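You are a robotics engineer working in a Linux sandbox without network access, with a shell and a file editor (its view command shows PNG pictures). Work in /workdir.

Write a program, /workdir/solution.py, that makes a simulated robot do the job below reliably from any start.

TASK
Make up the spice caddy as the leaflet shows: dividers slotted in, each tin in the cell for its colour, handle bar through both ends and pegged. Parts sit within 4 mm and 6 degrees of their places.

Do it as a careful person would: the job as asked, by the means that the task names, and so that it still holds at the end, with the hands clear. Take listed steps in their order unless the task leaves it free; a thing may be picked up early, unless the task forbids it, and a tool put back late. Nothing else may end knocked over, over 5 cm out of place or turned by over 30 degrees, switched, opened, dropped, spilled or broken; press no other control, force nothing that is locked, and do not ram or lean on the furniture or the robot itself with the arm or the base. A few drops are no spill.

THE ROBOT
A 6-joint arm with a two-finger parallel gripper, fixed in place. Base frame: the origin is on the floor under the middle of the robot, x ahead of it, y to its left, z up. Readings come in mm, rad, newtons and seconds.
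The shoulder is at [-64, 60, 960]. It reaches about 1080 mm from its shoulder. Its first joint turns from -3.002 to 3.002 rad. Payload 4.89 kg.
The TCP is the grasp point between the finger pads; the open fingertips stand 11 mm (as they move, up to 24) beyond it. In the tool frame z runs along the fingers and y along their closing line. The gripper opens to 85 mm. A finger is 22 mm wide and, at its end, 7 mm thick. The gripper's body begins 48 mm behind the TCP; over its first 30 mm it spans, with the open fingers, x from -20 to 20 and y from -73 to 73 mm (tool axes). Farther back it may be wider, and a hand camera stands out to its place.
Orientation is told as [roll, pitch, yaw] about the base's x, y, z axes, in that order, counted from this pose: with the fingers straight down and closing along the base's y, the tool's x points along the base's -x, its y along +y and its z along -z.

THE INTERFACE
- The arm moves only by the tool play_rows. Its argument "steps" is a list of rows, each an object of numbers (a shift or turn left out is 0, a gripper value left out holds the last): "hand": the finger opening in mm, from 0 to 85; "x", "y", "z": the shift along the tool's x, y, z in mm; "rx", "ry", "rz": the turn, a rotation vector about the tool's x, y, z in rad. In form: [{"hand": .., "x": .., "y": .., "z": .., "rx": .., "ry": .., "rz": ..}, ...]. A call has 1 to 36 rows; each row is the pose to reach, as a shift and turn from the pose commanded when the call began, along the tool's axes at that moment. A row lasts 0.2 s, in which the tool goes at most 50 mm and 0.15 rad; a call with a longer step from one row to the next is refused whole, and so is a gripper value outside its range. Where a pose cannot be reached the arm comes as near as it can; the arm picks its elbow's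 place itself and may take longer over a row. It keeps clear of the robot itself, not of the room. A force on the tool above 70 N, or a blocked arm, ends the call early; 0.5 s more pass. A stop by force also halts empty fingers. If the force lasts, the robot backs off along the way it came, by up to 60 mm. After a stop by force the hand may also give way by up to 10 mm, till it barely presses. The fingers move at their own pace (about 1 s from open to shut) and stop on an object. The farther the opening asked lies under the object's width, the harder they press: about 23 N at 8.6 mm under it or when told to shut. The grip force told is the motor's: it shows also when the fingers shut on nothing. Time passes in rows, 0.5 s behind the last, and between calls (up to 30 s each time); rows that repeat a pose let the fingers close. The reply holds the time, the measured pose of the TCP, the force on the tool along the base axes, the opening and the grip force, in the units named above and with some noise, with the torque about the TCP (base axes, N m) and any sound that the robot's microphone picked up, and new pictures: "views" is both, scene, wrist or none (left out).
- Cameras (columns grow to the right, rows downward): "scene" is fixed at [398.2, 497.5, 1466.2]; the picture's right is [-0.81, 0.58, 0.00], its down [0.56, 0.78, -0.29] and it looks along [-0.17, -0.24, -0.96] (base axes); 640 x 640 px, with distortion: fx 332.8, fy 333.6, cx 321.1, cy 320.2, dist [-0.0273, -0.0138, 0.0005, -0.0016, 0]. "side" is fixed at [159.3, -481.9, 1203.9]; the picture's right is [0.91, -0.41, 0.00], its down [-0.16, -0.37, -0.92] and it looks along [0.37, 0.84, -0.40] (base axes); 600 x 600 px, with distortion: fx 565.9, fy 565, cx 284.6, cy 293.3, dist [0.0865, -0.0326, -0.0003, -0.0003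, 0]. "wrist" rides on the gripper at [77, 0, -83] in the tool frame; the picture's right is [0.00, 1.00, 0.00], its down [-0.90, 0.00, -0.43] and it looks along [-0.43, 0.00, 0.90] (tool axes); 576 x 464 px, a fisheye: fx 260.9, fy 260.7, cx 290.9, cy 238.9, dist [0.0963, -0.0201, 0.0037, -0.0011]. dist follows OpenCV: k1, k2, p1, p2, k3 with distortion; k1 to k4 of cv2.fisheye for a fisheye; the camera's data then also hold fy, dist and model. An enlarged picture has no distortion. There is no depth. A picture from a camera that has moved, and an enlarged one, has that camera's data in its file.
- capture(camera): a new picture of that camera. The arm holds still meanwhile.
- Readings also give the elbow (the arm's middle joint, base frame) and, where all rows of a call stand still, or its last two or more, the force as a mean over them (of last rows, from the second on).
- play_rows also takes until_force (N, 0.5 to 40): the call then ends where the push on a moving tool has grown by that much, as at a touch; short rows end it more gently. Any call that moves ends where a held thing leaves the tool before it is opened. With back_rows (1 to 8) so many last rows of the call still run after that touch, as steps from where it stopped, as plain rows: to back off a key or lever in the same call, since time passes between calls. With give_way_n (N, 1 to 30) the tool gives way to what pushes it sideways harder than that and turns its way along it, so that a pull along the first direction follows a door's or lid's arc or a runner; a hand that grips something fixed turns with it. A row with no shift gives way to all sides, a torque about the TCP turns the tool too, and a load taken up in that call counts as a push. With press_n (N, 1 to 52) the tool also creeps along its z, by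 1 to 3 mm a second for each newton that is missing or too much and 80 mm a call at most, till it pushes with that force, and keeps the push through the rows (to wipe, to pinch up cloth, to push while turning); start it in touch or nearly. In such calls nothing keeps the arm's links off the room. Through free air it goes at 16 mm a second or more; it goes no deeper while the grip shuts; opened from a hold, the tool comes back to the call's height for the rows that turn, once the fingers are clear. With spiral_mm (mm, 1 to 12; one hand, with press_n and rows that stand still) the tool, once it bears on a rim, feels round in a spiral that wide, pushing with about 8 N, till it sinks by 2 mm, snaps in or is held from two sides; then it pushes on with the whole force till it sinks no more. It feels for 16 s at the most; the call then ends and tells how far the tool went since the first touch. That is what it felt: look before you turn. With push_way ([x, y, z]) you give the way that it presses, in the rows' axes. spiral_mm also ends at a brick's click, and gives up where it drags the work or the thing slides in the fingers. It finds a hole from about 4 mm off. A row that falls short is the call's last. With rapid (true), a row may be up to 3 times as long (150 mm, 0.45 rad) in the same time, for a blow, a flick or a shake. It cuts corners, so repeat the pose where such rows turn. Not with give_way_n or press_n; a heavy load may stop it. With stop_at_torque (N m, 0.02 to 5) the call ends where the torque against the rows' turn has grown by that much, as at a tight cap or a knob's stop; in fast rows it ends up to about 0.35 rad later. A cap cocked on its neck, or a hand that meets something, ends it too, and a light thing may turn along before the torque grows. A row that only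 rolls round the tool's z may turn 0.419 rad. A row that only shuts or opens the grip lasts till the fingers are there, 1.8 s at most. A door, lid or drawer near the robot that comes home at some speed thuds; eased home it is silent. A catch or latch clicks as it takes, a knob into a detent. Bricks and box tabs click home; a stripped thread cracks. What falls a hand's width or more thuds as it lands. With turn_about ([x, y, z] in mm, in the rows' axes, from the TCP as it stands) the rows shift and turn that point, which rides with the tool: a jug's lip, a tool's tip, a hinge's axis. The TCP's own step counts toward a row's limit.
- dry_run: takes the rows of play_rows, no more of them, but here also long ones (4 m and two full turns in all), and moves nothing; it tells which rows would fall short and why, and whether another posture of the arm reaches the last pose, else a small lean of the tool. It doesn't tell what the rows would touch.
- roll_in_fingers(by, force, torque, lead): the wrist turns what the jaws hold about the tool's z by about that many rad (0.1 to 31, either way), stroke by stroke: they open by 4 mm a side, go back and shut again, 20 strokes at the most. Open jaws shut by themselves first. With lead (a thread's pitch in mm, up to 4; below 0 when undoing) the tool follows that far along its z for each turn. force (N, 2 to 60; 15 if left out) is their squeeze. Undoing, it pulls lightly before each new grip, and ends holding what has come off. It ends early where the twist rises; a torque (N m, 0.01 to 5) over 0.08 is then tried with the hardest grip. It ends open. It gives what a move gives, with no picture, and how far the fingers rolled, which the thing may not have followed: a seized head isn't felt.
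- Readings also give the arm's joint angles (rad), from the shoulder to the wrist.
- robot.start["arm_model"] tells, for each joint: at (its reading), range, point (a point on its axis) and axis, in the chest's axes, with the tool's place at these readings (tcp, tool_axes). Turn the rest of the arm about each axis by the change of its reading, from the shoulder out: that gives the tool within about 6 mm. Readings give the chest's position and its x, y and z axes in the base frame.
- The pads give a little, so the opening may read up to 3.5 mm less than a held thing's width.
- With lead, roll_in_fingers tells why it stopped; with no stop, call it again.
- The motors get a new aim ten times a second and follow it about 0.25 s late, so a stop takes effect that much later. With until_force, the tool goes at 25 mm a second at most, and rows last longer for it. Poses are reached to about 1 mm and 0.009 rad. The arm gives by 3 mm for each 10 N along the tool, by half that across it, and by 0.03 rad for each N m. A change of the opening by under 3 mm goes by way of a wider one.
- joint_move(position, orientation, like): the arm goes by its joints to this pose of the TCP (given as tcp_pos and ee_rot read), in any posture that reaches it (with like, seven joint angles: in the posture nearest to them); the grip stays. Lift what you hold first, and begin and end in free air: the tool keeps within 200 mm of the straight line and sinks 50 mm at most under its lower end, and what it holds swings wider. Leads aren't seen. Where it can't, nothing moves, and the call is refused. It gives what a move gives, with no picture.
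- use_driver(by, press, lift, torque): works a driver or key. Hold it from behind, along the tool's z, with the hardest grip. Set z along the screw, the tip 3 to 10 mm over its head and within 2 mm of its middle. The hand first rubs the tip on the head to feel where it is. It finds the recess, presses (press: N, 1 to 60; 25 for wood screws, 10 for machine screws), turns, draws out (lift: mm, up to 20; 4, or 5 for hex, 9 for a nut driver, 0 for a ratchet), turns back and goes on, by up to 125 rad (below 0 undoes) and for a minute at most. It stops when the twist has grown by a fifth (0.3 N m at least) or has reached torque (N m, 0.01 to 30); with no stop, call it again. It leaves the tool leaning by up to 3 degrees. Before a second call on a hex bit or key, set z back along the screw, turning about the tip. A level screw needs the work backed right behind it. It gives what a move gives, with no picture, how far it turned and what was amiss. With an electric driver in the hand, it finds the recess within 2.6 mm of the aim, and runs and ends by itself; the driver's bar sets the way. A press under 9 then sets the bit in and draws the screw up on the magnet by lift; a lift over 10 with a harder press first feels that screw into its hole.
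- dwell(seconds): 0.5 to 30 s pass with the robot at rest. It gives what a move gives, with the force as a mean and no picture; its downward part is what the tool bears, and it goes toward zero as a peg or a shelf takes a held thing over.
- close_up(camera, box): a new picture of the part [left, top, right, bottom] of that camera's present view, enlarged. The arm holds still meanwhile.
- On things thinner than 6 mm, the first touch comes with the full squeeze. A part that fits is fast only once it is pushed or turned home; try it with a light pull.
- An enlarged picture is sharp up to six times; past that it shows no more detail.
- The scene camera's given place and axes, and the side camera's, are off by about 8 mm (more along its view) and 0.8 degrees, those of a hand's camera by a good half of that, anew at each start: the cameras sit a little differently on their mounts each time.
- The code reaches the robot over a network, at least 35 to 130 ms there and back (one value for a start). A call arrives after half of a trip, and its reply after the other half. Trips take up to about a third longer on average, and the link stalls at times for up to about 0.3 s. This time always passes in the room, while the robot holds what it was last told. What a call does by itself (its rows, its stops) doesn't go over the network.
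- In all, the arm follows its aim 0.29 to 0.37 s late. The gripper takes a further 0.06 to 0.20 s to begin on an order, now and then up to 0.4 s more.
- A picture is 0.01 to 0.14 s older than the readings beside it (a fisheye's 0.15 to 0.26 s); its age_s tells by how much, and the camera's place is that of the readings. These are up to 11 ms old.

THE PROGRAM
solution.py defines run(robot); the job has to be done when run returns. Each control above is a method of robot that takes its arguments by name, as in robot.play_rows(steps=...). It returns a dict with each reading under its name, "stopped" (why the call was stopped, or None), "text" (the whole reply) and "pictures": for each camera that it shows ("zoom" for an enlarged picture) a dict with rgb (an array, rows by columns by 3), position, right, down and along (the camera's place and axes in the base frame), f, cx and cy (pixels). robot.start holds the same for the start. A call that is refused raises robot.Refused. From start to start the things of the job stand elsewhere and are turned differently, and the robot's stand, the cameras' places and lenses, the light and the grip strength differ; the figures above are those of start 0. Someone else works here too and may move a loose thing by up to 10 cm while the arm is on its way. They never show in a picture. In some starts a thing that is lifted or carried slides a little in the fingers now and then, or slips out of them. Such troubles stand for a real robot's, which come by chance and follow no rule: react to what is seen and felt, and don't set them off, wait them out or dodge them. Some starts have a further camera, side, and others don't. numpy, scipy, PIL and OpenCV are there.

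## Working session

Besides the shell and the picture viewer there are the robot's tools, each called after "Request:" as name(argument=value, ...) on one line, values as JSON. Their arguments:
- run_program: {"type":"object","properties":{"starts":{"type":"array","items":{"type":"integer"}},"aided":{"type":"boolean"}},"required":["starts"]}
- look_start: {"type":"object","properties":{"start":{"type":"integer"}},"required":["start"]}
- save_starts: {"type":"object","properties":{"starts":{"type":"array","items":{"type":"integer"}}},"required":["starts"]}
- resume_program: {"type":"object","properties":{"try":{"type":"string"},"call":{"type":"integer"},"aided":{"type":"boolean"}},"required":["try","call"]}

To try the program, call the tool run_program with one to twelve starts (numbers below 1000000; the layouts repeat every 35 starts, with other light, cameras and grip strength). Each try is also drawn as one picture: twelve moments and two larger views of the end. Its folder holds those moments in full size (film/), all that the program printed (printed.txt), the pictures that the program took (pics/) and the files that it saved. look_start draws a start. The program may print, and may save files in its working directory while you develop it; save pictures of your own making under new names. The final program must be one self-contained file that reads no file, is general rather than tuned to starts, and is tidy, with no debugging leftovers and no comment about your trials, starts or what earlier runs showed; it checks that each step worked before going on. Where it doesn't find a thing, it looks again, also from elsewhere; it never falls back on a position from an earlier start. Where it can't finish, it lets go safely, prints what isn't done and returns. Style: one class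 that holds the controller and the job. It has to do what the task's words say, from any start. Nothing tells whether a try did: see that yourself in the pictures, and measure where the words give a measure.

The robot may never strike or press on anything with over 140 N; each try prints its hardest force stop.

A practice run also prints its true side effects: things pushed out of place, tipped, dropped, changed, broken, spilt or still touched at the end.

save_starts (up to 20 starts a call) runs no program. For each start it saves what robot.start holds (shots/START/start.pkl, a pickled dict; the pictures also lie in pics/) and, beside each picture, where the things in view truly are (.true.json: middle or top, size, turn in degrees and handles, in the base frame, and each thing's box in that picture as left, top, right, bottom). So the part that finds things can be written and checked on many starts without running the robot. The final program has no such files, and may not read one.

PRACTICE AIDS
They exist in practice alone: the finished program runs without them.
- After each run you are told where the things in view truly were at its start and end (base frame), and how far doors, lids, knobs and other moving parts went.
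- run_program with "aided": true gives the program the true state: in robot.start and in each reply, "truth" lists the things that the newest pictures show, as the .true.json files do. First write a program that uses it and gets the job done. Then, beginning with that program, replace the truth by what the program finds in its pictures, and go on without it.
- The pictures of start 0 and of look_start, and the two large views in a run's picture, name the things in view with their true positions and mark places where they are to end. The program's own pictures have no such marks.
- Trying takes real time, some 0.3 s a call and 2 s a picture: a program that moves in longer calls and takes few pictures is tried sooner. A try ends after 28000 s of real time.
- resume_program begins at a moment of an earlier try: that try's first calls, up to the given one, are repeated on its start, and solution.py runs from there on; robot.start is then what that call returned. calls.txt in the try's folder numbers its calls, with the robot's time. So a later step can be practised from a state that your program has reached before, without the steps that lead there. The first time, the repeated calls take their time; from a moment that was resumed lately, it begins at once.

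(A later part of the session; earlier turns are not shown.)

```bash
cd /workdir; sed -n 400,830p solution.py
```

```text
    return list(zip(corners, [*corners[1:], corners[0]]))


def frame_edges(x0, x1, y0, y1, z):
    return loop([(x0, y0, z), (x1, y0, z), (x1, y1, z), (x0, y1, z)])


def caddy_edges():
    segments = []
    for s in (1, -1):
        segments += [((s * x, -140, z), (s * x, 140, z)) for x, z in ((69.2, 0), (69.2, RIM_Z))]
        segments += [((s * 57.5, y - 22, RIM_Z), (s * 57.5, y + 22, RIM_Z)) for y in CELL_Y]
        segments += [((x - 22, s * 142.7, RIM_Z), (x + 22, s * 142.7, RIM_Z)) for x in CELL_X]
        segments += loop([(x, s * END_OUT, z) for x, z in END_OUTLINE])
        segments += loop([(x, s * END_IN, z) for x, z in END_OUTLINE])[1:6]
    return segments


def mat_edges():
    segments = frame_edges(*MAT, 0)
    for (x, y), (dx, dy) in [(stand, SHORT[:2] / 2) for stand in SHORT_STANDS] + [(LONG_STAND, LONG[1::-1] / 2)]:
        segments += frame_edges(x - dx, x + dx, y - dy, y + dy, SHORT[2])
    return segments


CADDY_OUTLINE = along_edges(caddy_edges(), 4)


def placed(t, outline):
    return apply(t, outline[:, :3]), outline[:, 3:] @ t[:3, :3].T


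def find_edges(view, place, outline, reach, solids=()):
    """Looks across each point of an outline for the picture's edge, up to `reach` mm to either side.

    Each edge found is told as the normal of its plane through the camera, in the camera's axes.
    """
    outline = outline[in_sight(view, apply(place, outline[:, :3]), solids)] if len(outline) else outline
    if not len(outline):
        return Record(view=view, points=np.zeros((0, 3)), normals=np.zeros((0, 3)), blur=np.zeros(0), tried=0)
    points, tangents = placed(place, outline)
    eye = view.pose[:3, 3]
    across = unit(np.cross(tangents, points - eye))
    pixels = project(view, points)
    sideways, lengthways = project(view, points + across) - pixels, unit(project(view, points + tangents) - pixels)
    scale = np.maximum(np.linalg.norm(sideways, axis=1), 0.05)
    span = max(2, int(reach * np.median(scale))) + 1
    steps = np.arange(-span - 1.0, span + 2)
    track = pixels[:, None] + unit(sideways)[:, None] * steps[:, None]
    profile = np.mean([sample(view.lab, track + lengthways[:, None] * d) for d in (-2, -1, 0, 1, 2)], 0)
    change = np.linalg.norm(profile[:, 2:] - profile[:, :-2], axis=2)
    inner = change[:, 1:-1]
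    merit = (np.minimum(inner, 15) * np.exp(-1.5 * (steps[2:-2] / span) ** 2)
             * (inner >= change[:, 2:]) * (inner > change[:, :-2]) * (inner > 3))
    best = merit.argmax(1)
    before, peak, after = (change[np.arange(len(best)), best + k] for k in range(3))
    offset = (steps[best + 2] + 0.5 * (before - after) / np.minimum(before - 2 * peak + after, -1e-6)) / scale
    normals = unit(np.cross(tangents, points + across * offset[:, None] - eye)) @ view.pose[:3, :3]
    found = merit.max(1) > 0
    return Record(view=view, points=outline[found, :3], normals=normals[found], tried=len(points),
                  blur=np.hypot(0.16, 0.3 / scale[found]))


def misfit(edges, place, camera=None):
    """How far the model's points lie from the edges found."""
    local = apply(inverse(edges.view.pose if camera is None else camera) @ place, edges.points)
    return np.einsum('ij,ij->i', local, edges.normals)


def settle(errors, x, blur, reach, spread):
    """Robust least squares. `spread` tells how far each unknown may plausibly lie from zero."""
    width = np.maximum(1.5 * blur, reach / 4)
    base = errors(x)
    slopes = np.column_stack([(errors(x + step) - base) * 1000 for step in np.diag(spread) / 1000])
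    change = np.zeros(len(x))
    for _ in range(8):
        weights = 0.3 / (width ** 2 + (base + slopes @ change) ** 2)
        change = -np.linalg.solve(slopes.T * weights @ slopes + np.eye(len(x)), slopes.T * weights @ base + x / spread)
    return x + change * spread


def agreement(found, errors):
    """The share of the visible outline that lies on an edge of the pictures."""
    blur = np.concatenate([edges.blur for edges in found])
    return (abs(errors) < 3 * blur).sum() / (sum(edges.tried for edges in found) + 8)


def fit_shape(views, outline, guess, reaches, spread, solids=(), pivot=None):
    """The pose at which a shape fits the pictures best, and its agreement with them.

    `outline` gives the shape's edges as they are seen from an eye in its own frame. `spread` tells how freely the
    shape may shift along and turn about the axes of `pivot` (the work frame's, if left out).
    """
    x, spread = np.zeros(6), np.maximum(spread, 1e-6)
    pivot = pose(guess[:3, 3]) if pivot is None else pivot
    offset = inverse(pivot) @ guess

    def errors(trial):
        return np.concatenate([misfit(edges, nudged(pivot, trial) @ offset) for edges in found])

    for reach in reaches:
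        place = nudged(pivot, x) @ offset
        found = [find_edges(view, place, outline(apply(inverse(place), view.pose[:3, 3])), reach, solids)
                 for view in views]
        x = settle(errors, x, np.concatenate([edges.blur for edges in found]), reach, spread)
    return nudged(pivot, x) @ offset, agreement(found, errors(x))


def closeness(view, outline, place, solids):
    """Like `agreement`, but for one picture and falling off smoothly with the edges' distances."""
    edges = find_edges(view, place, outline(apply(inverse(place), view.pose[:3, 3])), 0.8, solids)
    return np.exp(-(misfit(edges, place) / edges.blur / 2) ** 2).sum() / (edges.tried + 8)


def calibrate(views, work, reaches):
    """Fits the work frame and the error of the wrist camera's mount to pictures of the caddy and its mat."""
    outline = np.vstack([CADDY_OUTLINE, along_edges(mat_edges(), 12)])
    x, spread = np.zeros(12), np.array([30, 30, 3, 0.002, 0.002, 0.05, 3, 3, 6, 0.007, 0.007, 0.007])

    def camera(view, trial):
        return inverse(nudged(work, trial)) @ nudged(view.told, trial[6:])

    def errors(trial):
        return np.concatenate([misfit(edges, pose(), camera(edges.view, trial)) for edges in found])

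    for reach in reaches:
        for view in views:
            view.pose = camera(view, x)
        found = [find_edges(view, pose(), outline, reach, CADDY) for view in views]
        x = settle(errors, x, np.concatenate([edges.blur for edges in found]), reach, spread)
    for view in views:
        view.pose = camera(view, x)
    return nudged(work, x), nudged(pose(), x[6:]), agreement(found, errors(x))


def edge_spectrum(views, grid):
    """The Fourier transform of the directions of the edges that the pictures show on a level grid."""
    total, count = np.zeros(grid.shape[:2], np.complex64), np.full(grid.shape[:2], 0.5, np.float32)
    for view in views:
        rows, columns = np.nonzero(sample(view.usable, project(view, grid[::8, ::8])))
        if len(rows):
            window = tuple(slice(8 * max(cells.min() - 1, 0), 8 * cells.max() + 8) for cells in (rows, columns))
            pixels = project(view, grid[window])
            usable = cv2.erode(sample(view.usable, pixels), np.ones((3, 3)))
            dx, dy = np.gradient(sample(cv2.GaussianBlur(view.lab, (3, 3), 0), pixels), axis=(0, 1))
            direction = ((dx + 1j * dy) ** 2).sum(-1)
            total[window] += usable * direction / (abs(direction) + 12)
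            count[window] += usable
    return fft.fft2(ndimage.gaussian_filter(total / count, 1.2)[::2, ::2])


def match_edges(views, outline, area, step, yaws):
    """Slides level edges over an area. For each yaw it yields the places and how well the edges match there."""
    grid = plane_grid(area, step / 2, 0.0)
    spectra = {z: edge_spectrum(views, grid + z * Z) for z in np.unique(outline[:, 2])}
    for yaw in yaws:
        points, tangents = placed(pose(rotation=turn(Z, yaw)), outline)
        total = 0
        for z, spectrum in spectra.items():
            level = outline[:, 2] == z
            template = np.zeros_like(spectrum)
            cells = np.round(points[level, :2] / step).astype(int) % spectrum.shape
            np.add.at(template, tuple(cells.T), -(tangents[level, :2] @ [1, 1j]) ** 2)
            total = total + spectrum * fft.fft2(template).conj()
        yield yaw, grid[::2, ::2], fft.ifft2(total).real / len(outline)


def find_mat(view):
    """The pose of the work frame at which the mat, and the caddy facing the robot on it, match a picture best."""
    outline = along_edges(caddy_edges() + mat_edges(), 6)
    outline = outline[np.isin(outline[:, 2], (0, SHORT[2], RIM_Z)) & (outline[:, 5] == 0)] + [0, 0, MAT_HEIGHT, 0, 0, 0]
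    yaws, matches = np.radians(np.arange(-120, 120, 1.5)), []
    for yaw, grid, score in match_edges([view], outline, (-320, 1600, -1200, 1200), 6, yaws):
        score = score * (abs(np.hypot(grid[..., 0], grid[..., 1]) - 700) < 300) * (grid @ heading(yaw) > 0)
        best = np.unravel_index(score.argmax(), score.shape)
        matches.append((score[best], pose(grid[best] + MAT_HEIGHT * Z, turn(Z, yaw))))
    return max(matches, key=lambda match: match[0])[1]


def find_leaflet(views):
    """The leaflet behind the mat with its prop, as a solid. Its plane is found first, and then its sides."""
    def best_fits(starts, reaches):
        fits = [fit_shape(views, lambda eye: outline, start, reaches, [40, 40, 1, 0, 0.02, 0.2], CADDY)
                for start in starts]
        return [place for place, _ in sorted(fits, key=lambda result: (result[0][0, 3] < MAT[1] + 10, -result[1]))]

    outline = along_edges(loop(LEAFLET), 8)
    views = [view for view in views if in_sight(view, outline[:, :3] + 190 * X).sum() > 10]
    planes = best_fits([pose((x, -20, 0), turn(Z, yaw))
                        for x in range(150, 226, 15) for yaw in np.arange(-3, 4) * 0.07], (14, 10, 6, 3, 2))
    place = best_fits([plane @ pose(y * Y) for plane in planes[:3] for y in range(-120, 121, 8)], (6, 3, 2))[0]
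    return moved([solid(LEAFLET + [(x, y, TABLE_Z) for x in (-3, 200) for y in (-210, 210)], 2)], place)


# ---------------------------------------------------------------- the parts

def flat_outline(corners, segments, step):
    """The visible edges of a convex body with flat faces, as a function of the eye's place."""
    edges, planes = along_edges(segments, step), solid(corners).planes
    on_face = abs(edges[:, :3] @ planes[:, :3].T + planes[:, 3]) < 0.1
    return lambda eye: edges[(on_face & (planes @ [*eye, 1] > 0)).any(1)]


def round_outline(profile, solids, step):
    """The visible edges of a turned body, given by heights and radii, as a function of the eye's place."""
    corners = np.array([(0, 0, profile[0][0]), *((radius, 0, z) for z, radius in profile), (0, 0, profile[-1][0])])
    normals = np.cross(Y, unit(np.diff(corners, axis=0)))
    rims = np.array([np.array([corners[k], Y, normals[k - 1], normals[k]]) @ turn(Z, a)
                     for k in range(1, len(normals)) if np.cross(normals[k], normals[k - 1])[1] > 0.5
                     for a in around(int(6.3 * corners[k, 0] / step))])
    sharp = np.einsum('ij,ij->i', rims[:, 2], rims[:, 3]) < 0.5
    flank = along_edges([(a, b) for a, b in zip(corners, corners[1:]) if b[2] - a[2] > 3], step)

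    def outline(eye):
        faces_seen = (np.einsum('ijk,ik->ij', rims[:, 2:], eye - rims[:, 0]) > 0).sum(1)
        rows = rims[(faces_seen == 1) | (sharp & (faces_seen == 2)), :2].reshape(-1, 6)
        cosine = (flank[:, 0] + flank[:, 3] / flank[:, 5] * (eye[2] - flank[:, 2])) / max(np.hypot(*eye[:2]), 1e-6)
        radius, _, z, outward, _, upward = flank[abs(cosine) < 0.8].T
        for side in (1, -1):
            a = np.arctan2(eye[1], eye[0]) + side * np.arccos(cosine[abs(cosine) < 0.8])
            rows = np.vstack([rows, np.column_stack([radius * np.cos(a), radius * np.sin(a), z,
                                                     outward * np.cos(a), outward * np.sin(a), upward])])
        return rows[~hidden(rows[:, :3], eye, solids)] if len(rows) else rows

    return outline


def box_edges(size):
    return [(a, b) for a, b in itertools.combinations(box_corners(-size / 2, size / 2), 2) if (a != b).sum() == 1]


def hold(cost, point, bite, width, tilt=0.0, roll=0.0):
    """A way to hold a part: `point` lies between the pads, `bite` mm above the fingertips, and then all is rolled."""
    tool = pose(rotation=turn(X, roll)) @ pose(point, turn(Y, tilt) @ TOOL_DOWN) @ pose((bite - fingertip(width)) * Z)
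    return Record(cost=cost, tool=tool, width=width)


def low_hold(cost, corner, width, tilt, lying):
    """A hold on a thin part that lies in the given way, with the lowest corner of the pads at `corner`."""
    way = hold(cost, corner + 11 * np.sign(tilt) * np.array([-np.cos(tilt), 0, np.sin(tilt)]), 0, width, tilt)
    way.tool = pose(rotation=lying.T) @ way.tool
    return way


def flanks(axis, stations):
    """Points on an axis, each with its direction and with how far to either side the part's contour shows."""
    return [np.r_[along * axis, axis, side * radius] for along, radius in stations for side in (1, -1)]


def rest(rotation, height, level, contour, yaws, beyond=0.0):
    """A way for a part to rest, with the contour that it then shows `level` mm over its origin.

    Crosswise marks `beyond` its ends count against edges that run on farther than the part's own would.
    """
    edges = along_edges(loop([(x, y, level) for x, y in contour]), 1.5)
    marks = [(x + np.sign(x) * (6 + d), y, level, *Y) for x, y in contour for d in np.arange(0, beyond, 2)]
    return Record(rotation=rotation, height=height, edges=np.vstack([edges, *marks]), yaws=yaws)


def oblong(length, width):
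    return np.array([(-1, -1), (1, -1), (1, 1), (-1, 1)]) * [length / 2, width / 2]


def ring(radius):
    return [radius * heading(a)[:2] for a in around(28)]


def box_paint(size):
    return np.array([np.r_[x * size[0] * X + normal * size / 2, normal]
                     for x in np.linspace(-0.42, 0.42, 24) for normal in (Y, -Y, Z, -Z)])


def round_paint(radius, heights, top):
    return np.array([np.r_[radius * heading(a) + z * Z, heading(a)] for z in heights for a in around(24)]
                    + [np.r_[radius / 2 * heading(a) + top * Z, Z] for a in around(6)])


def divider_shape(size, notches, side):
    corners, yaws = box_corners(-size / 2, size / 2), around(int(size[0] / 2)) / 2
    segments = box_edges(size) + [((x + dx, y, 0), (x + dx, y, side * 18))
                                  for x in notches for dx in (-3, 3) for y in (-2.5, 2.5)]
    crossings = [*oblong(size[0], 36), *((x + dx, side * 18) for x in notches for dx in (-5.2, 5.2))]
    segments += [((x, y - 0.1, z), (x, y + 0.1, z)) for x, z in crossings for y in np.linspace(-1.4, 1.4, 3)]
    bodies, palm = [solid(corners)], hand_skin(36)[hand_skin(36)[:, 2] < -45]
    across = [low_hold(abs(x) / 25 + 3 * abs(tilt) + 12 * abs(lean),
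                       np.array([x, 0, -1.4 - 18 * abs(np.sin(lean))]), 36 * np.cos(lean) + 5 * abs(np.sin(lean)), tilt,
                       turn(X, side * np.pi / 2 + lean))
              for x in np.arange(-3, 4) * 15 for tilt in np.arange(-4, 5) * 0.21 for side in (1, -1)
              for lean in np.arange(-3, 4) * 0.17]
    return Record(
        bodies=bodies, skin=box_skin(-size / 2, size / 2, 12), outline=flat_outline(corners, segments, 3),
        paint=box_paint(size), detail=2.5, turns=around(2), lookalike=END_FOR_END,
        gaps=np.array([np.r_[x + dx, 0, side * 18, side * Z] for x in notches for dx in (-2, -1, 0, 1, 2)]
                      + [np.r_[x, 2.5 * s, side * z, s * Y] for x in notches for s in (1, -1) for z in (7, 11, 15)]),
        sketch=np.array([np.r_[x * size[0], 0, z, X, 0] for x in np.linspace(-0.44, 0.44, 6) for z in (-18, 18)]
                        + [np.r_[x * size[0], 0, z, Z, 0] for x in (-0.5, 0.5) for z in (-9, 0, 9)]),
        rests=[rest(np.eye(3), 18, 18, oblong(size[0], 5), yaws, 25)],
        falls=[rest(turn(X, np.pi / 2), height, 2.5, oblong(size[0], 36), yaws, 25) for height in (2.5, 15)],
        holds=[hold(abs(x) / 15 + max(4 * abs(tilt), -10 * tilt - 2) + extra, (x, 0, z), bite, 5, tilt)
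               for x in (0, -14, 14, -26, 26, -34, 34) for tilt in np.arange(-6, 7) * 0.14 if x * tilt >= 0
               for z, bite, extra in ((9, 10, 0), (13, 4, 10))],
        side_holds=[way for way in across if clearance(apply(way.tool, palm), bodies) > 4]
        + [hold(3, (s * 14, 0, 9), 10, 5, s * tilt, np.pi) for s in (1, -1) for tilt in (0.5, 0.75)])


def bar_shape():
    face = [(s * x, s * y) for s in (1, -1) for x, y in ((184, -8), (190, -5), (190, 5), (184, 8))]
    corners = np.array([(x, y, z) for x, y in face for z in (-8, 8)])
    segments = [((x, y, -8), (x, y, 8)) for x, y in oblong(380, 10)]
    for z in (-8, 8):
        segments += loop([(x, y, z) for x, y in face])
        for s in (1, -1):
            segments += loop([4.5 * heading(a) + [s * PEG_HOLE, 0, z] for a in around(16)])
            segments += [((s * 190, y - 0.1, z), (s * 190, y + 0.1, z)) for y in np.linspace(-4, 4, 6)]
    holds, side_holds = ([hold(abs(x - 24) / 10 + 5 * abs(tilt) + extra, (s * x, 0, 0), bite, 16, tilt, roll)
                          for x in (24, 45, 70, 100) for s in (1, -1) for roll in rolls
                          for tilt, bite, extra in ((0, 5.5, 0), (-0.3, 5.5, 0), (0.3, 5.5, 0), (0, 2, 6), (0, -3, 22))]
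                         for rolls in ([0], (np.pi / 2, -np.pi / 2)))
    return Record(
        bodies=[solid(corners)], skin=box_skin(-BAR / 2, BAR / 2, 10), outline=flat_outline(corners, segments, 4),
        paint=box_paint(BAR), detail=4.0, turns=around(2), lookalike=pose(rotation=turn(X, np.pi / 4)),
        gaps=np.array([np.r_[3 * heading(a) + [s * PEG_HOLE, 0, 8], Z] for s in (1, -1) for a in around(8)]),
        sketch=np.array(flanks(X, [(x, 9.5) for x in np.linspace(-182, 182, 9)])), holds=holds, side_holds=side_holds,
        rests=[rest(np.eye(3), height, 8, oblong(376, 16), around(200) / 2, 70) for height in (8, 18)], falls=[])


def tin_shape():
    bodies = [solid(round_skin(TIN, 7))]
    return Record(
        bodies=bodies, skin=round_skin(TIN, 12), outline=round_outline(TIN_PROFILE, bodies, 3),
        paint=round_paint(21.5, (-28, -20, -12, 32), 40), detail=3.0, turns=around(60), lookalike=END_FOR_END,
        sketch=np.array(flanks(Z, [(z, 21.6) for z in (-30, -10, 10, 30)])
                        + [np.r_[21 * heading(a) + z * Z, heading(a + np.pi / 2), 0]
                           for a in around(6) for z in (-39, 39)]),
        rests=[rest(np.eye(3), 40, 39.5, ring(22), [0.0]), rest(LYING, 21.7, 3, oblong(81, 44), around(24) / 2)],
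        falls=[rest(np.eye(3), FLOOR_Z + 40, 39.5, ring(22), [0.0])]
        + [rest(LYING, height + 21.7, 3, oblong(81, 44), around(24) / 2) for height in (12, RIM_Z)],
        holds=[hold(4 * abs(tilt) + extra, (0, 0, z), bite, 44, tilt)
               for tilt in np.arange(-7, 8) * 0.15 for z, bite, extra in ((28, 12, 0), (31, 7, 3))]
        + [hold(20, (0, 0, 34), 3, 44, side * tilt) for tilt in np.arange(8, 17) * 0.05 for side in (1, -1)],
        side_holds=[hold(3 * abs(tilt) + abs(z) / 20 + extra, (0, 0, z), bite, 44, side * np.pi / 2 + tilt)
                    for tilt in np.arange(-4, 5) * 0.23 for side in (1, -1) for z in (0, -25, 25)
                    for bite, extra in ((10, 0), (5, 3))]
        + [hold(extra, (0, 0, -31 * side * np.sign(tilt)), bite, 44, side * np.pi / 2 + tilt)
           for tilt in np.r_[-9:0, 1:10] * 0.075 for side in (1, -1) for bite, extra in ((5, 10), (2.5, 24))]
        + [Record(cost=5 + 2 * shy, tool=pose(rotation=turn(X, side * np.pi / 2)) @ pose(-(1 + 12 * shy) * Z), width=80)
           for side in (1, -1) for shy in (0, 1)])


def peg_shape():
    bodies, side = [solid(round_skin([section], 4), 3) for section in PEG], [(-32, 3), (-8, 4), (-8, 7), (8, 7)]
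    return Record(
        bodies=bodies, skin=round_skin(PEG, 6), outline=round_outline(PEG_PROFILE, bodies, 1.5),
        paint=round_paint(6.8, (-4, 2), 8), detail=2.0, turns=around(36), lookalike=pose(-24 * Z) @ END_FOR_END,
        sketch=np.array(flanks(Z, [(-28, 3), (-21, 3.9), (-13, 3.9), (-5, 6.8), (0, 6.8), (5, 6.8)])),
        rests=[rest(np.eye(3), 32, 7, ring(6.6), [0.0]),
               rest(LYING, 7, 0, side + [(x, -y) for x, y in side[::-1]], around(32))], falls=[],
        holds=[hold(abs(x) / 4 + 5 * abs(tilt), (x, 0, 2), 7, 14, tilt)
               for x in (0, -4, 4) for tilt in np.arange(-4, 5) * 0.22]
        + mirrored([low_hold(6, -5.5 * Z, 14, tilt, LYING) for tilt in (0.55, 0.75, 0.95)]),
        side_holds=mirrored([low_hold(3 * abs(tilt) + extra, -depth * Z, 14, tilt, LYING)
                             for tilt in (0, -0.4, 0.4, -0.8, 0.8)
                             for depth, extra in ((5, 0), (2.5 + 4 * abs(tilt), 10))]
                            + [low_hold(4, np.array([-21, 0, -5.5]), 8, -0.78, LYING)]
                            + [low_hold(10, np.array([0, -12, -5.5]), 39.5, tilt, turn(Z, np.pi / 2) @ LYING)
                               for tilt in (0, 0.5)]))


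def mirrored(holds):
    """Each hold with the hand's camera on either side."""
    return [Record(cost=way.cost, tool=way.tool @ pose(rotation=turn(Z, angle)), width=way.width)
            for way in holds for angle in around(2)]


END_FOR_END, LYING = pose(rotation=turn(X, np.pi)), turn(Y, np.pi / 2)
SHAPES = {'short divider': divider_shape(SHORT, [0], 1), 'long divider': divider_shape(LONG, SLOTS, -1),
          'tin': tin_shape(), 'bar': bar_shape(), 'peg': peg_shape()}


def face_up(place):
    """A pose of the bar, rolled by quarter turns so that its z is uppermost."""
    return max((place @ pose(rotation=turn(X, roll)) for roll in around(4)), key=lambda rolled: rolled[2, 2])


def part_solids(part):
    return moved(part.shape.bodies, part.pose)


@contextmanager
def supposing(part, place):
    """Puts a part elsewhere (or, given None, nowhere) for the sake of a plan."""
    real, part.pose = part.pose, place
    try:
        yield
    finally:
        part.pose = real


# ---------------------------------------------------------------- finding the parts

def guesses(views, shape, resting, area):
    """The poses in an area at which the pictures most look like a part that rests in the given way."""
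    result, rim = [], abs(resting.edges[:, :2]).max() * np.array([-1, 1, -1, 1])
    for z in (0.0, TABLE_Z):
        best, yaws = -1.0, 0.0
        outline = resting.edges + [0, 0, z + resting.height, 0, 0, 0]
        for yaw, grid, score in match_edges(views, outline, area + rim, shape.detail, resting.yaws):
            best, yaws = np.maximum(score, best), np.where(score > best, yaw, yaws)
        borne = within(MAT, grid, -8) if z == 0 else within(TABLE, grid) & ~within(MAT, grid, 20)
        peaks = borne & within(area, grid) & (best == ndimage.maximum_filter(best, 5)) & (best > 0.06)
        result += zip(best[peaks], grid[peaks] + (z + resting.height) * Z, yaws[peaks])
    result.sort(key=lambda guess: -guess[0])
    return [pose(place, turn(Z, yaw) @ resting.rotation) for _, place, yaw in result[:120]]


def colour_seen(views, paint, place, solids):
    """The usual colour of points on a surface, each given with its normal, against the pictures' brightness.

    Points that are overexposed to white count as off-white.
    """
    off_white = np.array([[0.9, 0.85, 0.75]])
    samples = [off_white]
    for view in views:
        points, normals = placed(place, paint)
        facing = np.einsum('ij,ij->i', normals, unit(view.pose[:3, 3] - points)) > 0.22
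        rgb = sample(view.rgb, project(view, points[facing & in_sight(view, points, solids)]))
        samples += [rgb[np.median(rgb, 1) < 0.85] / (view.brightness * view.cast),
                    off_white.repeat((rgb.min(1) > 0.8).sum() // 2, 0)]
    return np.median(np.vstack(samples), 0)
```

```bash
cd /workdir; sed -n 830,1280p solution.py
```

```text
def colour_error(rgb, name):
    def spot(hue, saturation, lightness):
        chroma = saturation * np.minimum(1, lightness / 0.35) * np.exp(1j * np.radians(hue))
        return np.stack([chroma.real, chroma.imag, 0.3 * np.log(lightness + 0.05)], -1)

    hsv = cv2.cvtColor(np.float32(rgb).reshape(1, -1, 3), cv2.COLOR_RGB2HSV)[0]
    return np.linalg.norm(spot(*hsv.T) - spot(*COLOURS[name]), axis=-1).reshape(np.shape(rgb)[:-1])[()]


def clues(view, colours, blur, ignored):
    """Maps of a picture's edge directions and of its likeness to the colours, blank where ignored solids show."""
    down, right = np.gradient(cv2.GaussianBlur(levels(view.lab), (3, 3), 0), axis=(0, 1))
    direction = ((right + 1j * down) ** 2).sum(-1)
    direction /= -abs(direction) - 20
    rgb = levels(view.rgb)
    error = np.min([colour_error(rgb / (view.brightness * view.cast), name) for name in colours], 0)
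    likeness = np.maximum(np.exp(-(error / 0.28) ** 2), 0.8 * (rgb.min(-1) > 0.85))
    maps = np.float32(np.dstack([direction.real, direction.imag, likeness]) * levels(view.usable)[..., None])
    for body in ignored:
        paint_over(maps, project(view, body.corners), (0, 0, 0.2))
    return cv2.GaussianBlur(maps, (0, 0), blur * view.focal[0] / SEARCH_DISTANCE)


def free_guesses(views, shape, colours, area, solids, ignored, floor=0.0):
    """Poses at any height and lean, outside the solids, at which the pictures look like a part.

    The part's sketch is hung at random on short lines that all pictures show as edges, and then climbs uphill.
    """
    def edge_merit(points, tangents, radii):
        total = 0
        for view, image in zip(views, maps):
            contour = points + radii * unit(np.cross(tangents, points - view.pose[:3, 3]))
            pixels = project(view, contour)
            directions = (unit(project(view, contour + tangents) - pixels) @ [1, -1j]) ** 2
            total += (sample(image, pixels) @ [1, 1j, 0] * directions).real
        return total

    def body_merit(points):
        taken = ndimage.map_coordinates(filled, np.moveaxis(points - cells[0, 0, 0], -1, 0) / 4, order=0)
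        return 0.4 * sum(sample(image, project(view, points))[..., 2] for view, image in zip(views, maps)) - 3.0 * taken

    def merit(places, rotations):
        points, tangents, inner = (np.swapaxes(rotations @ rows.T, 1, 2)
                                   for rows in (sketch[:, :3], sketch[:, 3:6], core))
        return (edge_merit(places[:, None] + points, tangents, sketch[:, 6:]).mean(1)
                + body_merit(places[:, None] + inner).mean(1))

    def frames(axes):
        sides = unit(np.cross(axes, chance.normal(size=axes.shape)))
        return np.stack([axes, sides, np.cross(axes, sides)], -1)

    def hang_sketches():
        points = chance.uniform([area[0], area[2], 0], [area[1], area[3], 1], (60000, 3))
        points[:, 2] = ground(points) + floor + chance.exponential(35, len(points))
        tangents = unit(chance.normal(size=points.shape) * chance.choice([(1, 1, 0.05), (1, 1, 0.7)], len(points)))
        best = np.argsort(-edge_merit(points, tangents, 0) - 0.5 * body_merit(points))[:750].repeat(8)
        strokes = chance.choice(sketch, len(best))
        own = frames(strokes[:, 3:6] * chance.choice([-1, 1], (len(best), 1)))
        turns = frames(tangents[best]) @ np.swapaxes(own, 1, 2)
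        origins = points[best] - np.einsum('nij,nj->ni', turns, strokes[:, :3] + strokes[:, 6:] * own[..., 1])
        return origins, turns, merit(origins, turns)

    chance, sketch, extent = np.random.default_rng(0), shape.sketch, abs(shape.skin).max(0)
    core = np.unique(sketch[:, :3] * (1 - 7 / np.maximum(extent, 20)), axis=0)
    levers = np.sqrt(extent @ extent - extent ** 2)
    maps = [clues(view, colours, 0.8 * shape.detail, ignored) for view in views]
    cells = plane_grid(area, 4, 0.0)[:, :, None] + np.outer(np.arange(-30, 200, 4), Z)
    filled = np.uint8(inside(cells, solids))
    places, rotations, merits = map(np.concatenate, zip(*(hang_sketches() for _ in range(20))))
    for count, step in [(8000, 5)] * 10 + [(2000, 3)] * 30 + [(500, 1.5)] * 50:
        kept = np.argsort(-merits)
        kept = kept[np.sort(np.unique(places[kept] // shape.detail @ [1, 1e3, 1e6], return_index=True)[1])][:count]
        places, rotations, merits = places[kept], rotations[kept], merits[kept]
        x = chance.normal(0, step, (len(kept), 6)) * (chance.random((len(kept), 6)) < 0.4)
        moves = (places + np.einsum('nij,nj->ni', rotations, x[:, :3] * np.maximum(1, extent / 30)),
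                 rotations @ Rotation.from_rotvec(x[:, 3:] / levers).as_matrix())
        trial = merit(*moves)
        better = trial > merits
        places[better], rotations[better], merits[better] = moves[0][better], moves[1][better], trial[better]
    result = []
    for k in np.argsort(-merits):
        if all(np.linalg.norm(places[k] - other[:3, 3]) > 2.5 * shape.detail for other in result):
            result.append(pose(places[k], rotations[k]))
    return result


def showing(views, shape, place):
    return [view for view in views if in_sight(view, apply(place, shape.skin[::5])).any()]


def credit(result):
    """How believable a fitted pose is: parts are seldom upside down."""
    place, fit = result
    return fit - 0.15 * (place[2, 2] < -0.9)


def eased_home(views, shape, result, spread, solids):
    """A long part half fits at wrong poses too: this slides a fitted pose, and lifts its ends, till all of it fits."""
    best, length = result, np.ptp(shape.skin[:, 0])
    moves = [pose(step * X) for step in np.repeat([length / 8, -length / 8, 14, -14], 2)]
    moves += [pose((a + b) / 2 * Z, turn(Y, (a - b) / length)) for a, b in itertools.product((0, 14, 28), repeat=2)]
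    for move in moves if length > 100 else ():
        if 0.4 < best[1] < 0.88:
            other = fit_shape(views, shape.outline, best[0] @ move, shape.detail * REACHES, spread, solids)
            best = max(best, other, key=lambda option: option[1])
    return best if best[1] > result[1] + 0.06 else result


def gaps_shown(views, shape, place, solids, least_contrast):
    """How many more of the points in a part's notches or holes stand out from the wood beside them than do not."""
    points, normals = placed(place, shape.gaps)
    rows, total = np.array([points + step * place[:3, 0] for step in (0, -10, 10)]), 0.0
    for view in views:
        seen = np.einsum('ij,ij->i', normals, unit(view.pose[:3, 3] - points)) > 0.35
        seen &= np.all([in_sight(view, row, solids) for row in rows], 0)
        inside, *beside = sample(view.lab, project(view, rows[:, seen]))
        contrast = (np.linalg.norm(beside - inside, axis=-1) / (np.linalg.norm(beside, axis=-1) + 10)).min(0)
        total += np.minimum(contrast / least_contrast - 1, 1).sum()
    return total


def settle_side(part, views, solids):
    """Turns a divider's pose over if the pictures show its notches in the other edge."""
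    if 'divider' in part.kind:
        own, other = (gaps_shown(views, part.shape, part.pose @ side, solids, 0.05) for side in (pose(), END_FOR_END))
        if other > own + 4:
            part.pose = part.pose @ END_FOR_END


def hunch(poses, lean=0.1, overlap=5, least_fit=0.55):
    """Guesses, with how far off in angle they may be, how deep in known solids, and how well they must fit."""
    return Record(poses=poses, spread=[5, 5, 5, lean, lean, lean], overlap=overlap, least_fit=least_fit)


def sightings(views, shape, colours, hunches, solids, count):
    """Where the pictures bear out hunches about parts of a shape in one of the colours, the surest first."""
    def likely(place, overlap, tolerance):
        middle = place[:3, 3]
        if not within(TABLE, middle) or middle[2] < TABLE_Z or clearance(middle[None], solids) < 7 - overlap:
            return False
        if clearance(apply(place, shape.skin), solids) < -overlap:
            return False
        seen = showing(views, shape, place)
        rgb = colour_seen(seen, shape.paint, place, solids)
        return (min(colour_error(rgb, name) for name in colours) < tolerance
                and sum(in_sight(view, apply(place, shape.skin), solids).mean() for view in seen) > 1)

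    found = []
    for idea in hunches:
        for guess in itertools.islice((place for place in idea.poses if likely(place, 14, 0.4)), count):
            seen = showing(views, shape, guess)
            fits = [fit_shape(seen, shape.outline, start, shape.detail * REACHES, idea.spread, solids)
                    for start in (guess, guess @ shape.lookalike)]
            place, fit = eased_home(seen, shape, max(fits, key=credit), idea.spread, solids)
            if fit > idea.least_fit and likely(place, idea.overlap, 0.33):
                found.append(Record(pose=place, fit=fit, shape=shape,
                                    rgb=colour_seen(seen, shape.paint, place, solids)))
    distinct = []
    for sighting in sorted(found, key=lambda sighting: -credit((sighting.pose, sighting.fit))):
        if all(clearance(apply(sighting.pose, shape.skin * 0.7), part_solids(other)) > 0 for other in distinct):
            distinct.append(sighting)
    return distinct


def goal(route, near, sidesteps=(), rank=0, rest=None, slack=7.5):
    """A place to put a part, with the route there: where careful moving begins, where the last look is taken, and on.

    A part that is held up within `near` of the end has arrived; otherwise the `sidesteps` are tried. `rank` tells how
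    many more moves the part may need from there, and `rest` how it settles when the fingers open by `slack`.
    """
    return Record(route=route, near=near, rank=rank, rest=route[-1] if rest is None else rest, slack=slack,
                  offsets=[0 * X] * (1 if rank else 2) + [side * step for step in sidesteps for side in (1, -1)],
                  cost=None if rank else 0)


def from_above(place, rises=(45, 20, 0)):
    return [shifted(place, rise * Z) for rise in rises]


def into_hole(seat, rank):
    """The goals for a peg: pushed home, or let go part of the way in where the hand has no room to go lower."""
    return [goal(from_above(seat, (60, 33, drop)), 12 - drop / 2, [2.5 * Y, 2.5 * X], rank, seat)
            for drop in (0, 10, 15)]


def kit():
    """The parts in the order of the leaflet's steps, each with its seat in the caddy's frame."""
    def part(kind, name, colour, place, yaw=0.0):
        return Record(kind=kind, name=name, colour=colour, shape=SHAPES[kind], seat=pose(place, turn(Z, yaw)),
                      pose=None, last=None, done=False)

    parts = [part('short divider', f'short divider {k + 1}', 'birch', (0, y, FLOOR_Z + 18))
             for k, y in enumerate(SLOTS)]
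    parts.append(part('long divider', 'long divider', 'birch', (0, 0, FLOOR_Z + 18), np.pi / 2))
    parts += [part('tin', f'{colour} tin', colour, (x, y, FLOOR_Z + 40))
              for x, row in zip(CELL_X, ROWS) for y, colour in zip(CELL_Y, row)]
    parts.append(part('bar', 'handle bar', 'walnut', (0, 0, HOLE_Z), np.pi / 2))
    return parts + [part('peg', f'{side} peg', 'brass', (0, y, HOLE_Z + 16))
                    for side, y in (('right', -PEG_HOLE), ('left', PEG_HOLE))]


class Trouble(Exception):
    """A step did not go as it should."""


class Blocked(Trouble):
    """The arm could not get to a pose."""


class Impasse(Trouble):
    """A step cannot be done, and trying again would not help."""


class CaddyMaker:
    """Controls the robot and does the job."""

    def __init__(self, robot):
        self.robot = robot
        self.lens = make_view(robot.start['pictures']['wrist'])
        self.base = pose(np.add(robot.start['chest position'], robot.start['arm_model']['point'][0]))
        self.work = pose()          # the work frame in the base frame
        self.mount = pose()         # the wrist camera's true pose in its told one
        self.trim = pose()          # the tool's pose by the camera's readings, in the one by its own
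        self.cast = np.ones(3)      # the colour that grey has in the wrist pictures
        self.bench = []
        self.caddy = None           # the caddy's pose
        self.caddy_lost = False
        self.parts = kit()
        self.misses = []            # the tool poses of grasps that failed
        self.held = None
        self.in_hand = pose()       # the held part's pose in the tool frame
        self.sag = Z                # the way in which it would slide there
        self.bite = 0.0             # the opening with which it was taken
        self.reply = robot.start
        self.aim = self.reading     # the commanded pose, in the base frame

    # ------------------------------------------------------------ readings and reach

    @property
    def reading(self):
        return pose(self.reply['tcp_pos'], Rotation.from_euler('xyz', self.reply['ee_rot']).as_matrix() @ TOOL_DOWN)

    @property
    def tool(self):
        return inverse(self.work) @ self.reading @ self.trim

    @property
    def commanded(self):
        return inverse(self.work) @ self.aim @ self.trim

    @property
    def joints(self):
        return np.delete(self.reply['joint angles'], 2)

    @property
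    def opening(self):
        return float(np.clip(self.reply['gripper_width'], 0, 85))

    @property
    def force(self):
        return self.work[:3, :3].T @ self.reply['force']

    def solve(self, tool):
        return arm_joints(inverse(self.base) @ self.work @ tool)

    def tool_at(self, joints):
        return inverse(self.work) @ self.base @ arm_links(joints)[0]

    def homeward(self, point):
        return unit((apply(inverse(self.work), self.base[:3, 3]) - point) * [1, 1, 0])

    def obstacles(self, *but):
        others = [part for part in self.parts
                  if part.pose is not None and all(part is not other for other in (self.held, *but))]
        caddy = [] if self.caddy is None else moved(CADDY, self.caddy)
        return self.bench + caddy + [body for part in others for body in part_solids(part)]

    def room(self, joints, solids, opening, load=None):
        """The least distance of arm, hand and load from the solids, and of hand and load from the forearm."""
        origin = inverse(self.work) @ self.base
        tool, spines = arm_links(joints)
        skin = hand_skin(round(opening)) if load is None else np.vstack([hand_skin(round(opening)), load])
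        return min(clearance(apply(origin @ tool, skin), solids),
                   cdist(apply(tool, skin), spines[0][7::2]).min() - LINK_RADII[0] - 8,
                   *(clearance(apply(origin, spine), solids, radius + 30) - radius
                     for spine, radius in zip(spines, LINK_RADII)))

    # ------------------------------------------------------------ moving

    def play(self, poses, hand=None, **options):
        """Moves through the poses, one per row; tells whether the move ran to its end."""
        corners = [self.aim] + [self.work @ target @ inverse(self.trim) for target in poses]
        path = [step for a, b in zip(corners, corners[1:]) for step in line(a, b, 48, 0.14)]
        for first in range(0, len(path), 36):
            targets = path[first:first + 36]
            steps = [inverse(self.aim) @ target for target in targets]
            rows = [dict(zip(('x', 'y', 'z', 'rx', 'ry', 'rz'), map(float, [*step[:3, 3], *rotvec(step[:3, :3])])))
                    for step in steps]
            if hand is not None:
                rows = [dict(row, hand=float(hand)) for row in rows]
            self.reply = self.robot.play_rows(steps=rows, **options)
            stop = str(self.reply['stopped'] or '')
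            if not stop and ('out of reach' in self.reply['text'] or gap(targets[-1], self.reading)[0] > 20):
                stop = 'the arm fell short'
            if not stop:
                trust = 0.8 if gap(targets[-1], self.reading)[0] > 2.5 else 0.2
                self.aim = blend(targets[-1], self.reading, trust * (np.linalg.norm(self.force) < 2.5))
            elif "row's line" in stop:
                passed = [step for a, b in zip([self.aim, *targets], targets) for step in line(a, b, 0.2, 0.002)]
                self.aim = min(passed, key=lambda step: np.hypot(*np.multiply(gap(step, self.reading), (1, 60))))
            else:
                self.aim = self.reading
            if self.held and (self.opening < self.bite - 3.3 or 'left the tool' in stop):
                part = self.held
                self.let_go(self.bite + 8)
                raise self.lose(part, 'it slipped out of the fingers')
            if stop:
                return False
        return True

    def grip(self, opening):
        self.reply = self.robot.play_rows(steps=[{'hand': float(np.clip(opening, 0, 85))}] * 2)
        if self.reply['stopped']:
            self.aim = self.reading

    def feel(self, targets, force):
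        """Moves straight from pose to pose unless something pushes back; tells whether it arrived."""
        corners = [self.commanded, *targets]
        return self.play([step for a, b in zip(corners, targets) for step in line(a, b, 7, 0.04)], until_force=force)

    def raised(self, tool, height):
        """Joint angles for the pose at that height, drawn toward the robot as far as its reach demands."""
        for pull in range(0, 500, 20):
            joints = self.solve(shifted(tool, max(height - tool[2, 3], 0) * Z + pull * self.homeward(tool[:3, 3])))
            if joints is not None:
                return joints
        return None

    def rows_through(self, corners):
        """Joint angles, one set per row, for a smooth move that rounds the given corners."""
        path = np.array(corners)
        for _ in range(4):
            cuts = np.stack([0.75 * path[:-1] + 0.25 * path[1:], 0.25 * path[:-1] + 0.75 * path[1:]], 1)
            path = np.vstack([path[0], cuts.reshape(-1, 6), path[-1]])
        poses = [arm_links(joints)[0] for joints in path]
        pace = (30 if self.held else 42, 0.12)
        rows = np.cumsum([0] + [max(np.divide(gap(a, b), pace)) + 1e-6 for a, b in zip(poses, poses[1:])])
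        ramp = np.arange(int(rows[-1]) + 4) + 0.5
        speeds = np.minimum(np.minimum(ramp, ramp[::-1]) / 3, 1)
        stations = np.cumsum(speeds) / speeds.sum() * rows[-1]
        return np.column_stack([np.interp(stations, rows, column) for column in path.T])

    def detours(self, start, goal):
        """Ever bolder lists of joint angles to pass on the way, each with how fast the way should gain room."""
        ends, chance = [self.tool_at(start), self.tool_at(goal)], np.random.default_rng(0)
        top = max(end[2, 3] for end in ends)
        plumb = [ends[0], *(turned(end, turn(np.cross(Z, end[:3, 2])), end[:3, 3]) for end in ends), ends[1]]
        for caution in (0.12, 0.03, 0.0):
            yield [], caution
            for tools, rise, repeats in itertools.product((ends, plumb), (30, 60, 100, 160, 240), (1, 2)):
                vias = [self.raised(tool, min(top + rise, max(top, 400))) for tool in tools for _ in range(repeats)]
                if all(via is not None for via in vias):
                    yield vias, caution
            for boldness in np.linspace(0.08, 0.3, 120):
                vias = [start, goal] + boldness * chance.normal([0, -1.2, 0, 0, 0, 0], 0.4, (2, 6))
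                yield np.clip(vias, JOINT_LOW, JOINT_HIGH).repeat(2, 0), caution

    def travel(self, target, hand=None):
        """Moves to a pose by a way that keeps clear of everything known."""
        start, goal = self.joints, self.solve(target)
        if goal is None:
            raise Blocked('a pose is out of reach')
        solids, opening = self.obstacles(), max(self.opening, hand or 0)
        load = apply(self.in_hand, self.held.shape.skin) if self.held else None
        ends = [(self.tool_at(joints), self.room(joints, solids, opening, load)) for joints in (start, goal)]

        def clear(joints, caution):
            tool = self.tool_at(joints)
            needed = min(22, *(room - 2 + caution * gap(tool, end)[0] for end, room in ends))
            return self.room(joints, solids, opening, load) >= needed

        for vias, caution in self.detours(start, goal):
            rows = self.rows_through([start, *vias, goal])
            if all(clear(joints, caution) for joints in np.vstack([rows, (rows[1:] + rows[:-1]) / 2])):
                if not self.play([self.tool_at(joints) for joints in rows] + [target] * 2, hand):
                    raise Blocked('a move was cut short')
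                return
        raise Blocked('no clear way was found')

    # ------------------------------------------------------------ looking

    def picture(self, points=None):
        """A wrist picture; given points, a close-up that takes them in."""
        if points is None:
            picture = self.robot.capture(camera='wrist')['pictures']['wrist']
        else:
            size = np.array(self.lens.rgb.shape[1::-1])
            pixels = np.clip(project(self.lens, points, self.tool @ CAMERA @ self.mount), 0, size)
            half = np.clip(np.ptp(pixels, axis=0).max() / 2, 48, 180)
            middle = np.clip((pixels.min(0) + pixels.max(0)) / 2, half, size - half)
            box = [int(value) for value in (*(middle - half), *(middle + half))]
            picture = self.robot.close_up(camera='wrist', box=box)['pictures']['zoom']
        view = make_view(picture)
        view.pose, view.cast = inverse(self.work) @ view.told @ self.mount, self.cast
        self.trim = inverse(self.reading) @ view.told @ inverse(CAMERA)
        mask_hand(view, self.opening, self.mount, 2.5)
        return view

    def look(self, target, radius, earlier=(), distance=250, rather=Z):
        """Takes a close-up of a place, from a direction unlike those of the earlier views."""
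        solids = self.obstacles()
        blinds = [body for body in solids if clearance(target[None], [body]) > 12]
        spots = target + np.array([0.5 * min(radius, 40) * heading(a) for a in around(6)])
        load = apply(self.in_hand, self.held.shape.skin) if self.held else None
        options = []
        for tilt, bearing in [(0, 0), *itertools.product((0.25, 0.5, 0.75, 1.0), around(12))]:
            lean = turn(heading(bearing), tilt)
            eye = target + distance * lean[:, 2]
            cost = 4 * np.linalg.norm(lean[:, 2] - rather) ** 2 + 6 * hidden(spots, eye, blinds).mean()
            cost += sum(3 * np.exp(-(np.linalg.norm(unit(view.pose[:3, 3] - target) - lean[:, 2]) / 0.4) ** 2)
                        for view in earlier)
            for yaw in around(8):
                rotation = lean @ turn(Z, yaw) @ turn(Y, CAMERA_PITCH - 0.25) @ TOOL_DOWN
                joints = self.solve(pose(eye - rotation @ CAMERA_PLACE, rotation))
                if joints is not None and joints[2] > 0.3:
                    options.append((cost + 0.3 * abs(joints - self.joints).max() + 0.1 * abs(joints[5]), joints))
        usable = (self.tool_at(joints) for _, joints in sorted(options, key=lambda option: option[0])
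                  if self.room(joints, solids, self.opening, load) >= 25 and self.tool_at(joints)[2, 3] > 125)
        for tool in itertools.islice(usable, 3):
            with suppress(Blocked):
                self.travel(tool)
                return self.picture(target + radius * np.vstack([np.eye(3), -np.eye(3)]) @ self.tool[:3, :3].T)
        raise Trouble('a place cannot be looked at')

    def look_round(self, spot):
        """Close-ups that show a stretch of the table from three sides."""
        views = []
        for _ in range(3):
            views.append(self.look(np.array([*spot, 30.0]), 175, views, SEARCH_DISTANCE))
        return views

    def find_caddy(self):
        """Sets the work frame from a wrist picture taken high over the table."""
        guess = find_mat(make_view(self.robot.start['pictures']['scene']))
        bearing = np.arctan2(*(guess[1::-1, 3] - self.base[1::-1, 3]))
        self.play(line(self.tool, shifted(self.tool, (MAT_HEIGHT + 400 - self.tool[2, 3]) * Z), 40))
        for angle in (bearing, bearing + 0.2, 0.0, 0.5, -0.5):
            place = self.base[:3, 3] * [1, 1, 0] + 520 * heading(angle) + (MAT_HEIGHT + 460) * Z
            self.travel(pose(place, turn(Z, angle / 2) @ turn(Y, -0.15) @ TOOL_DOWN), 85)
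            view = self.picture()
```

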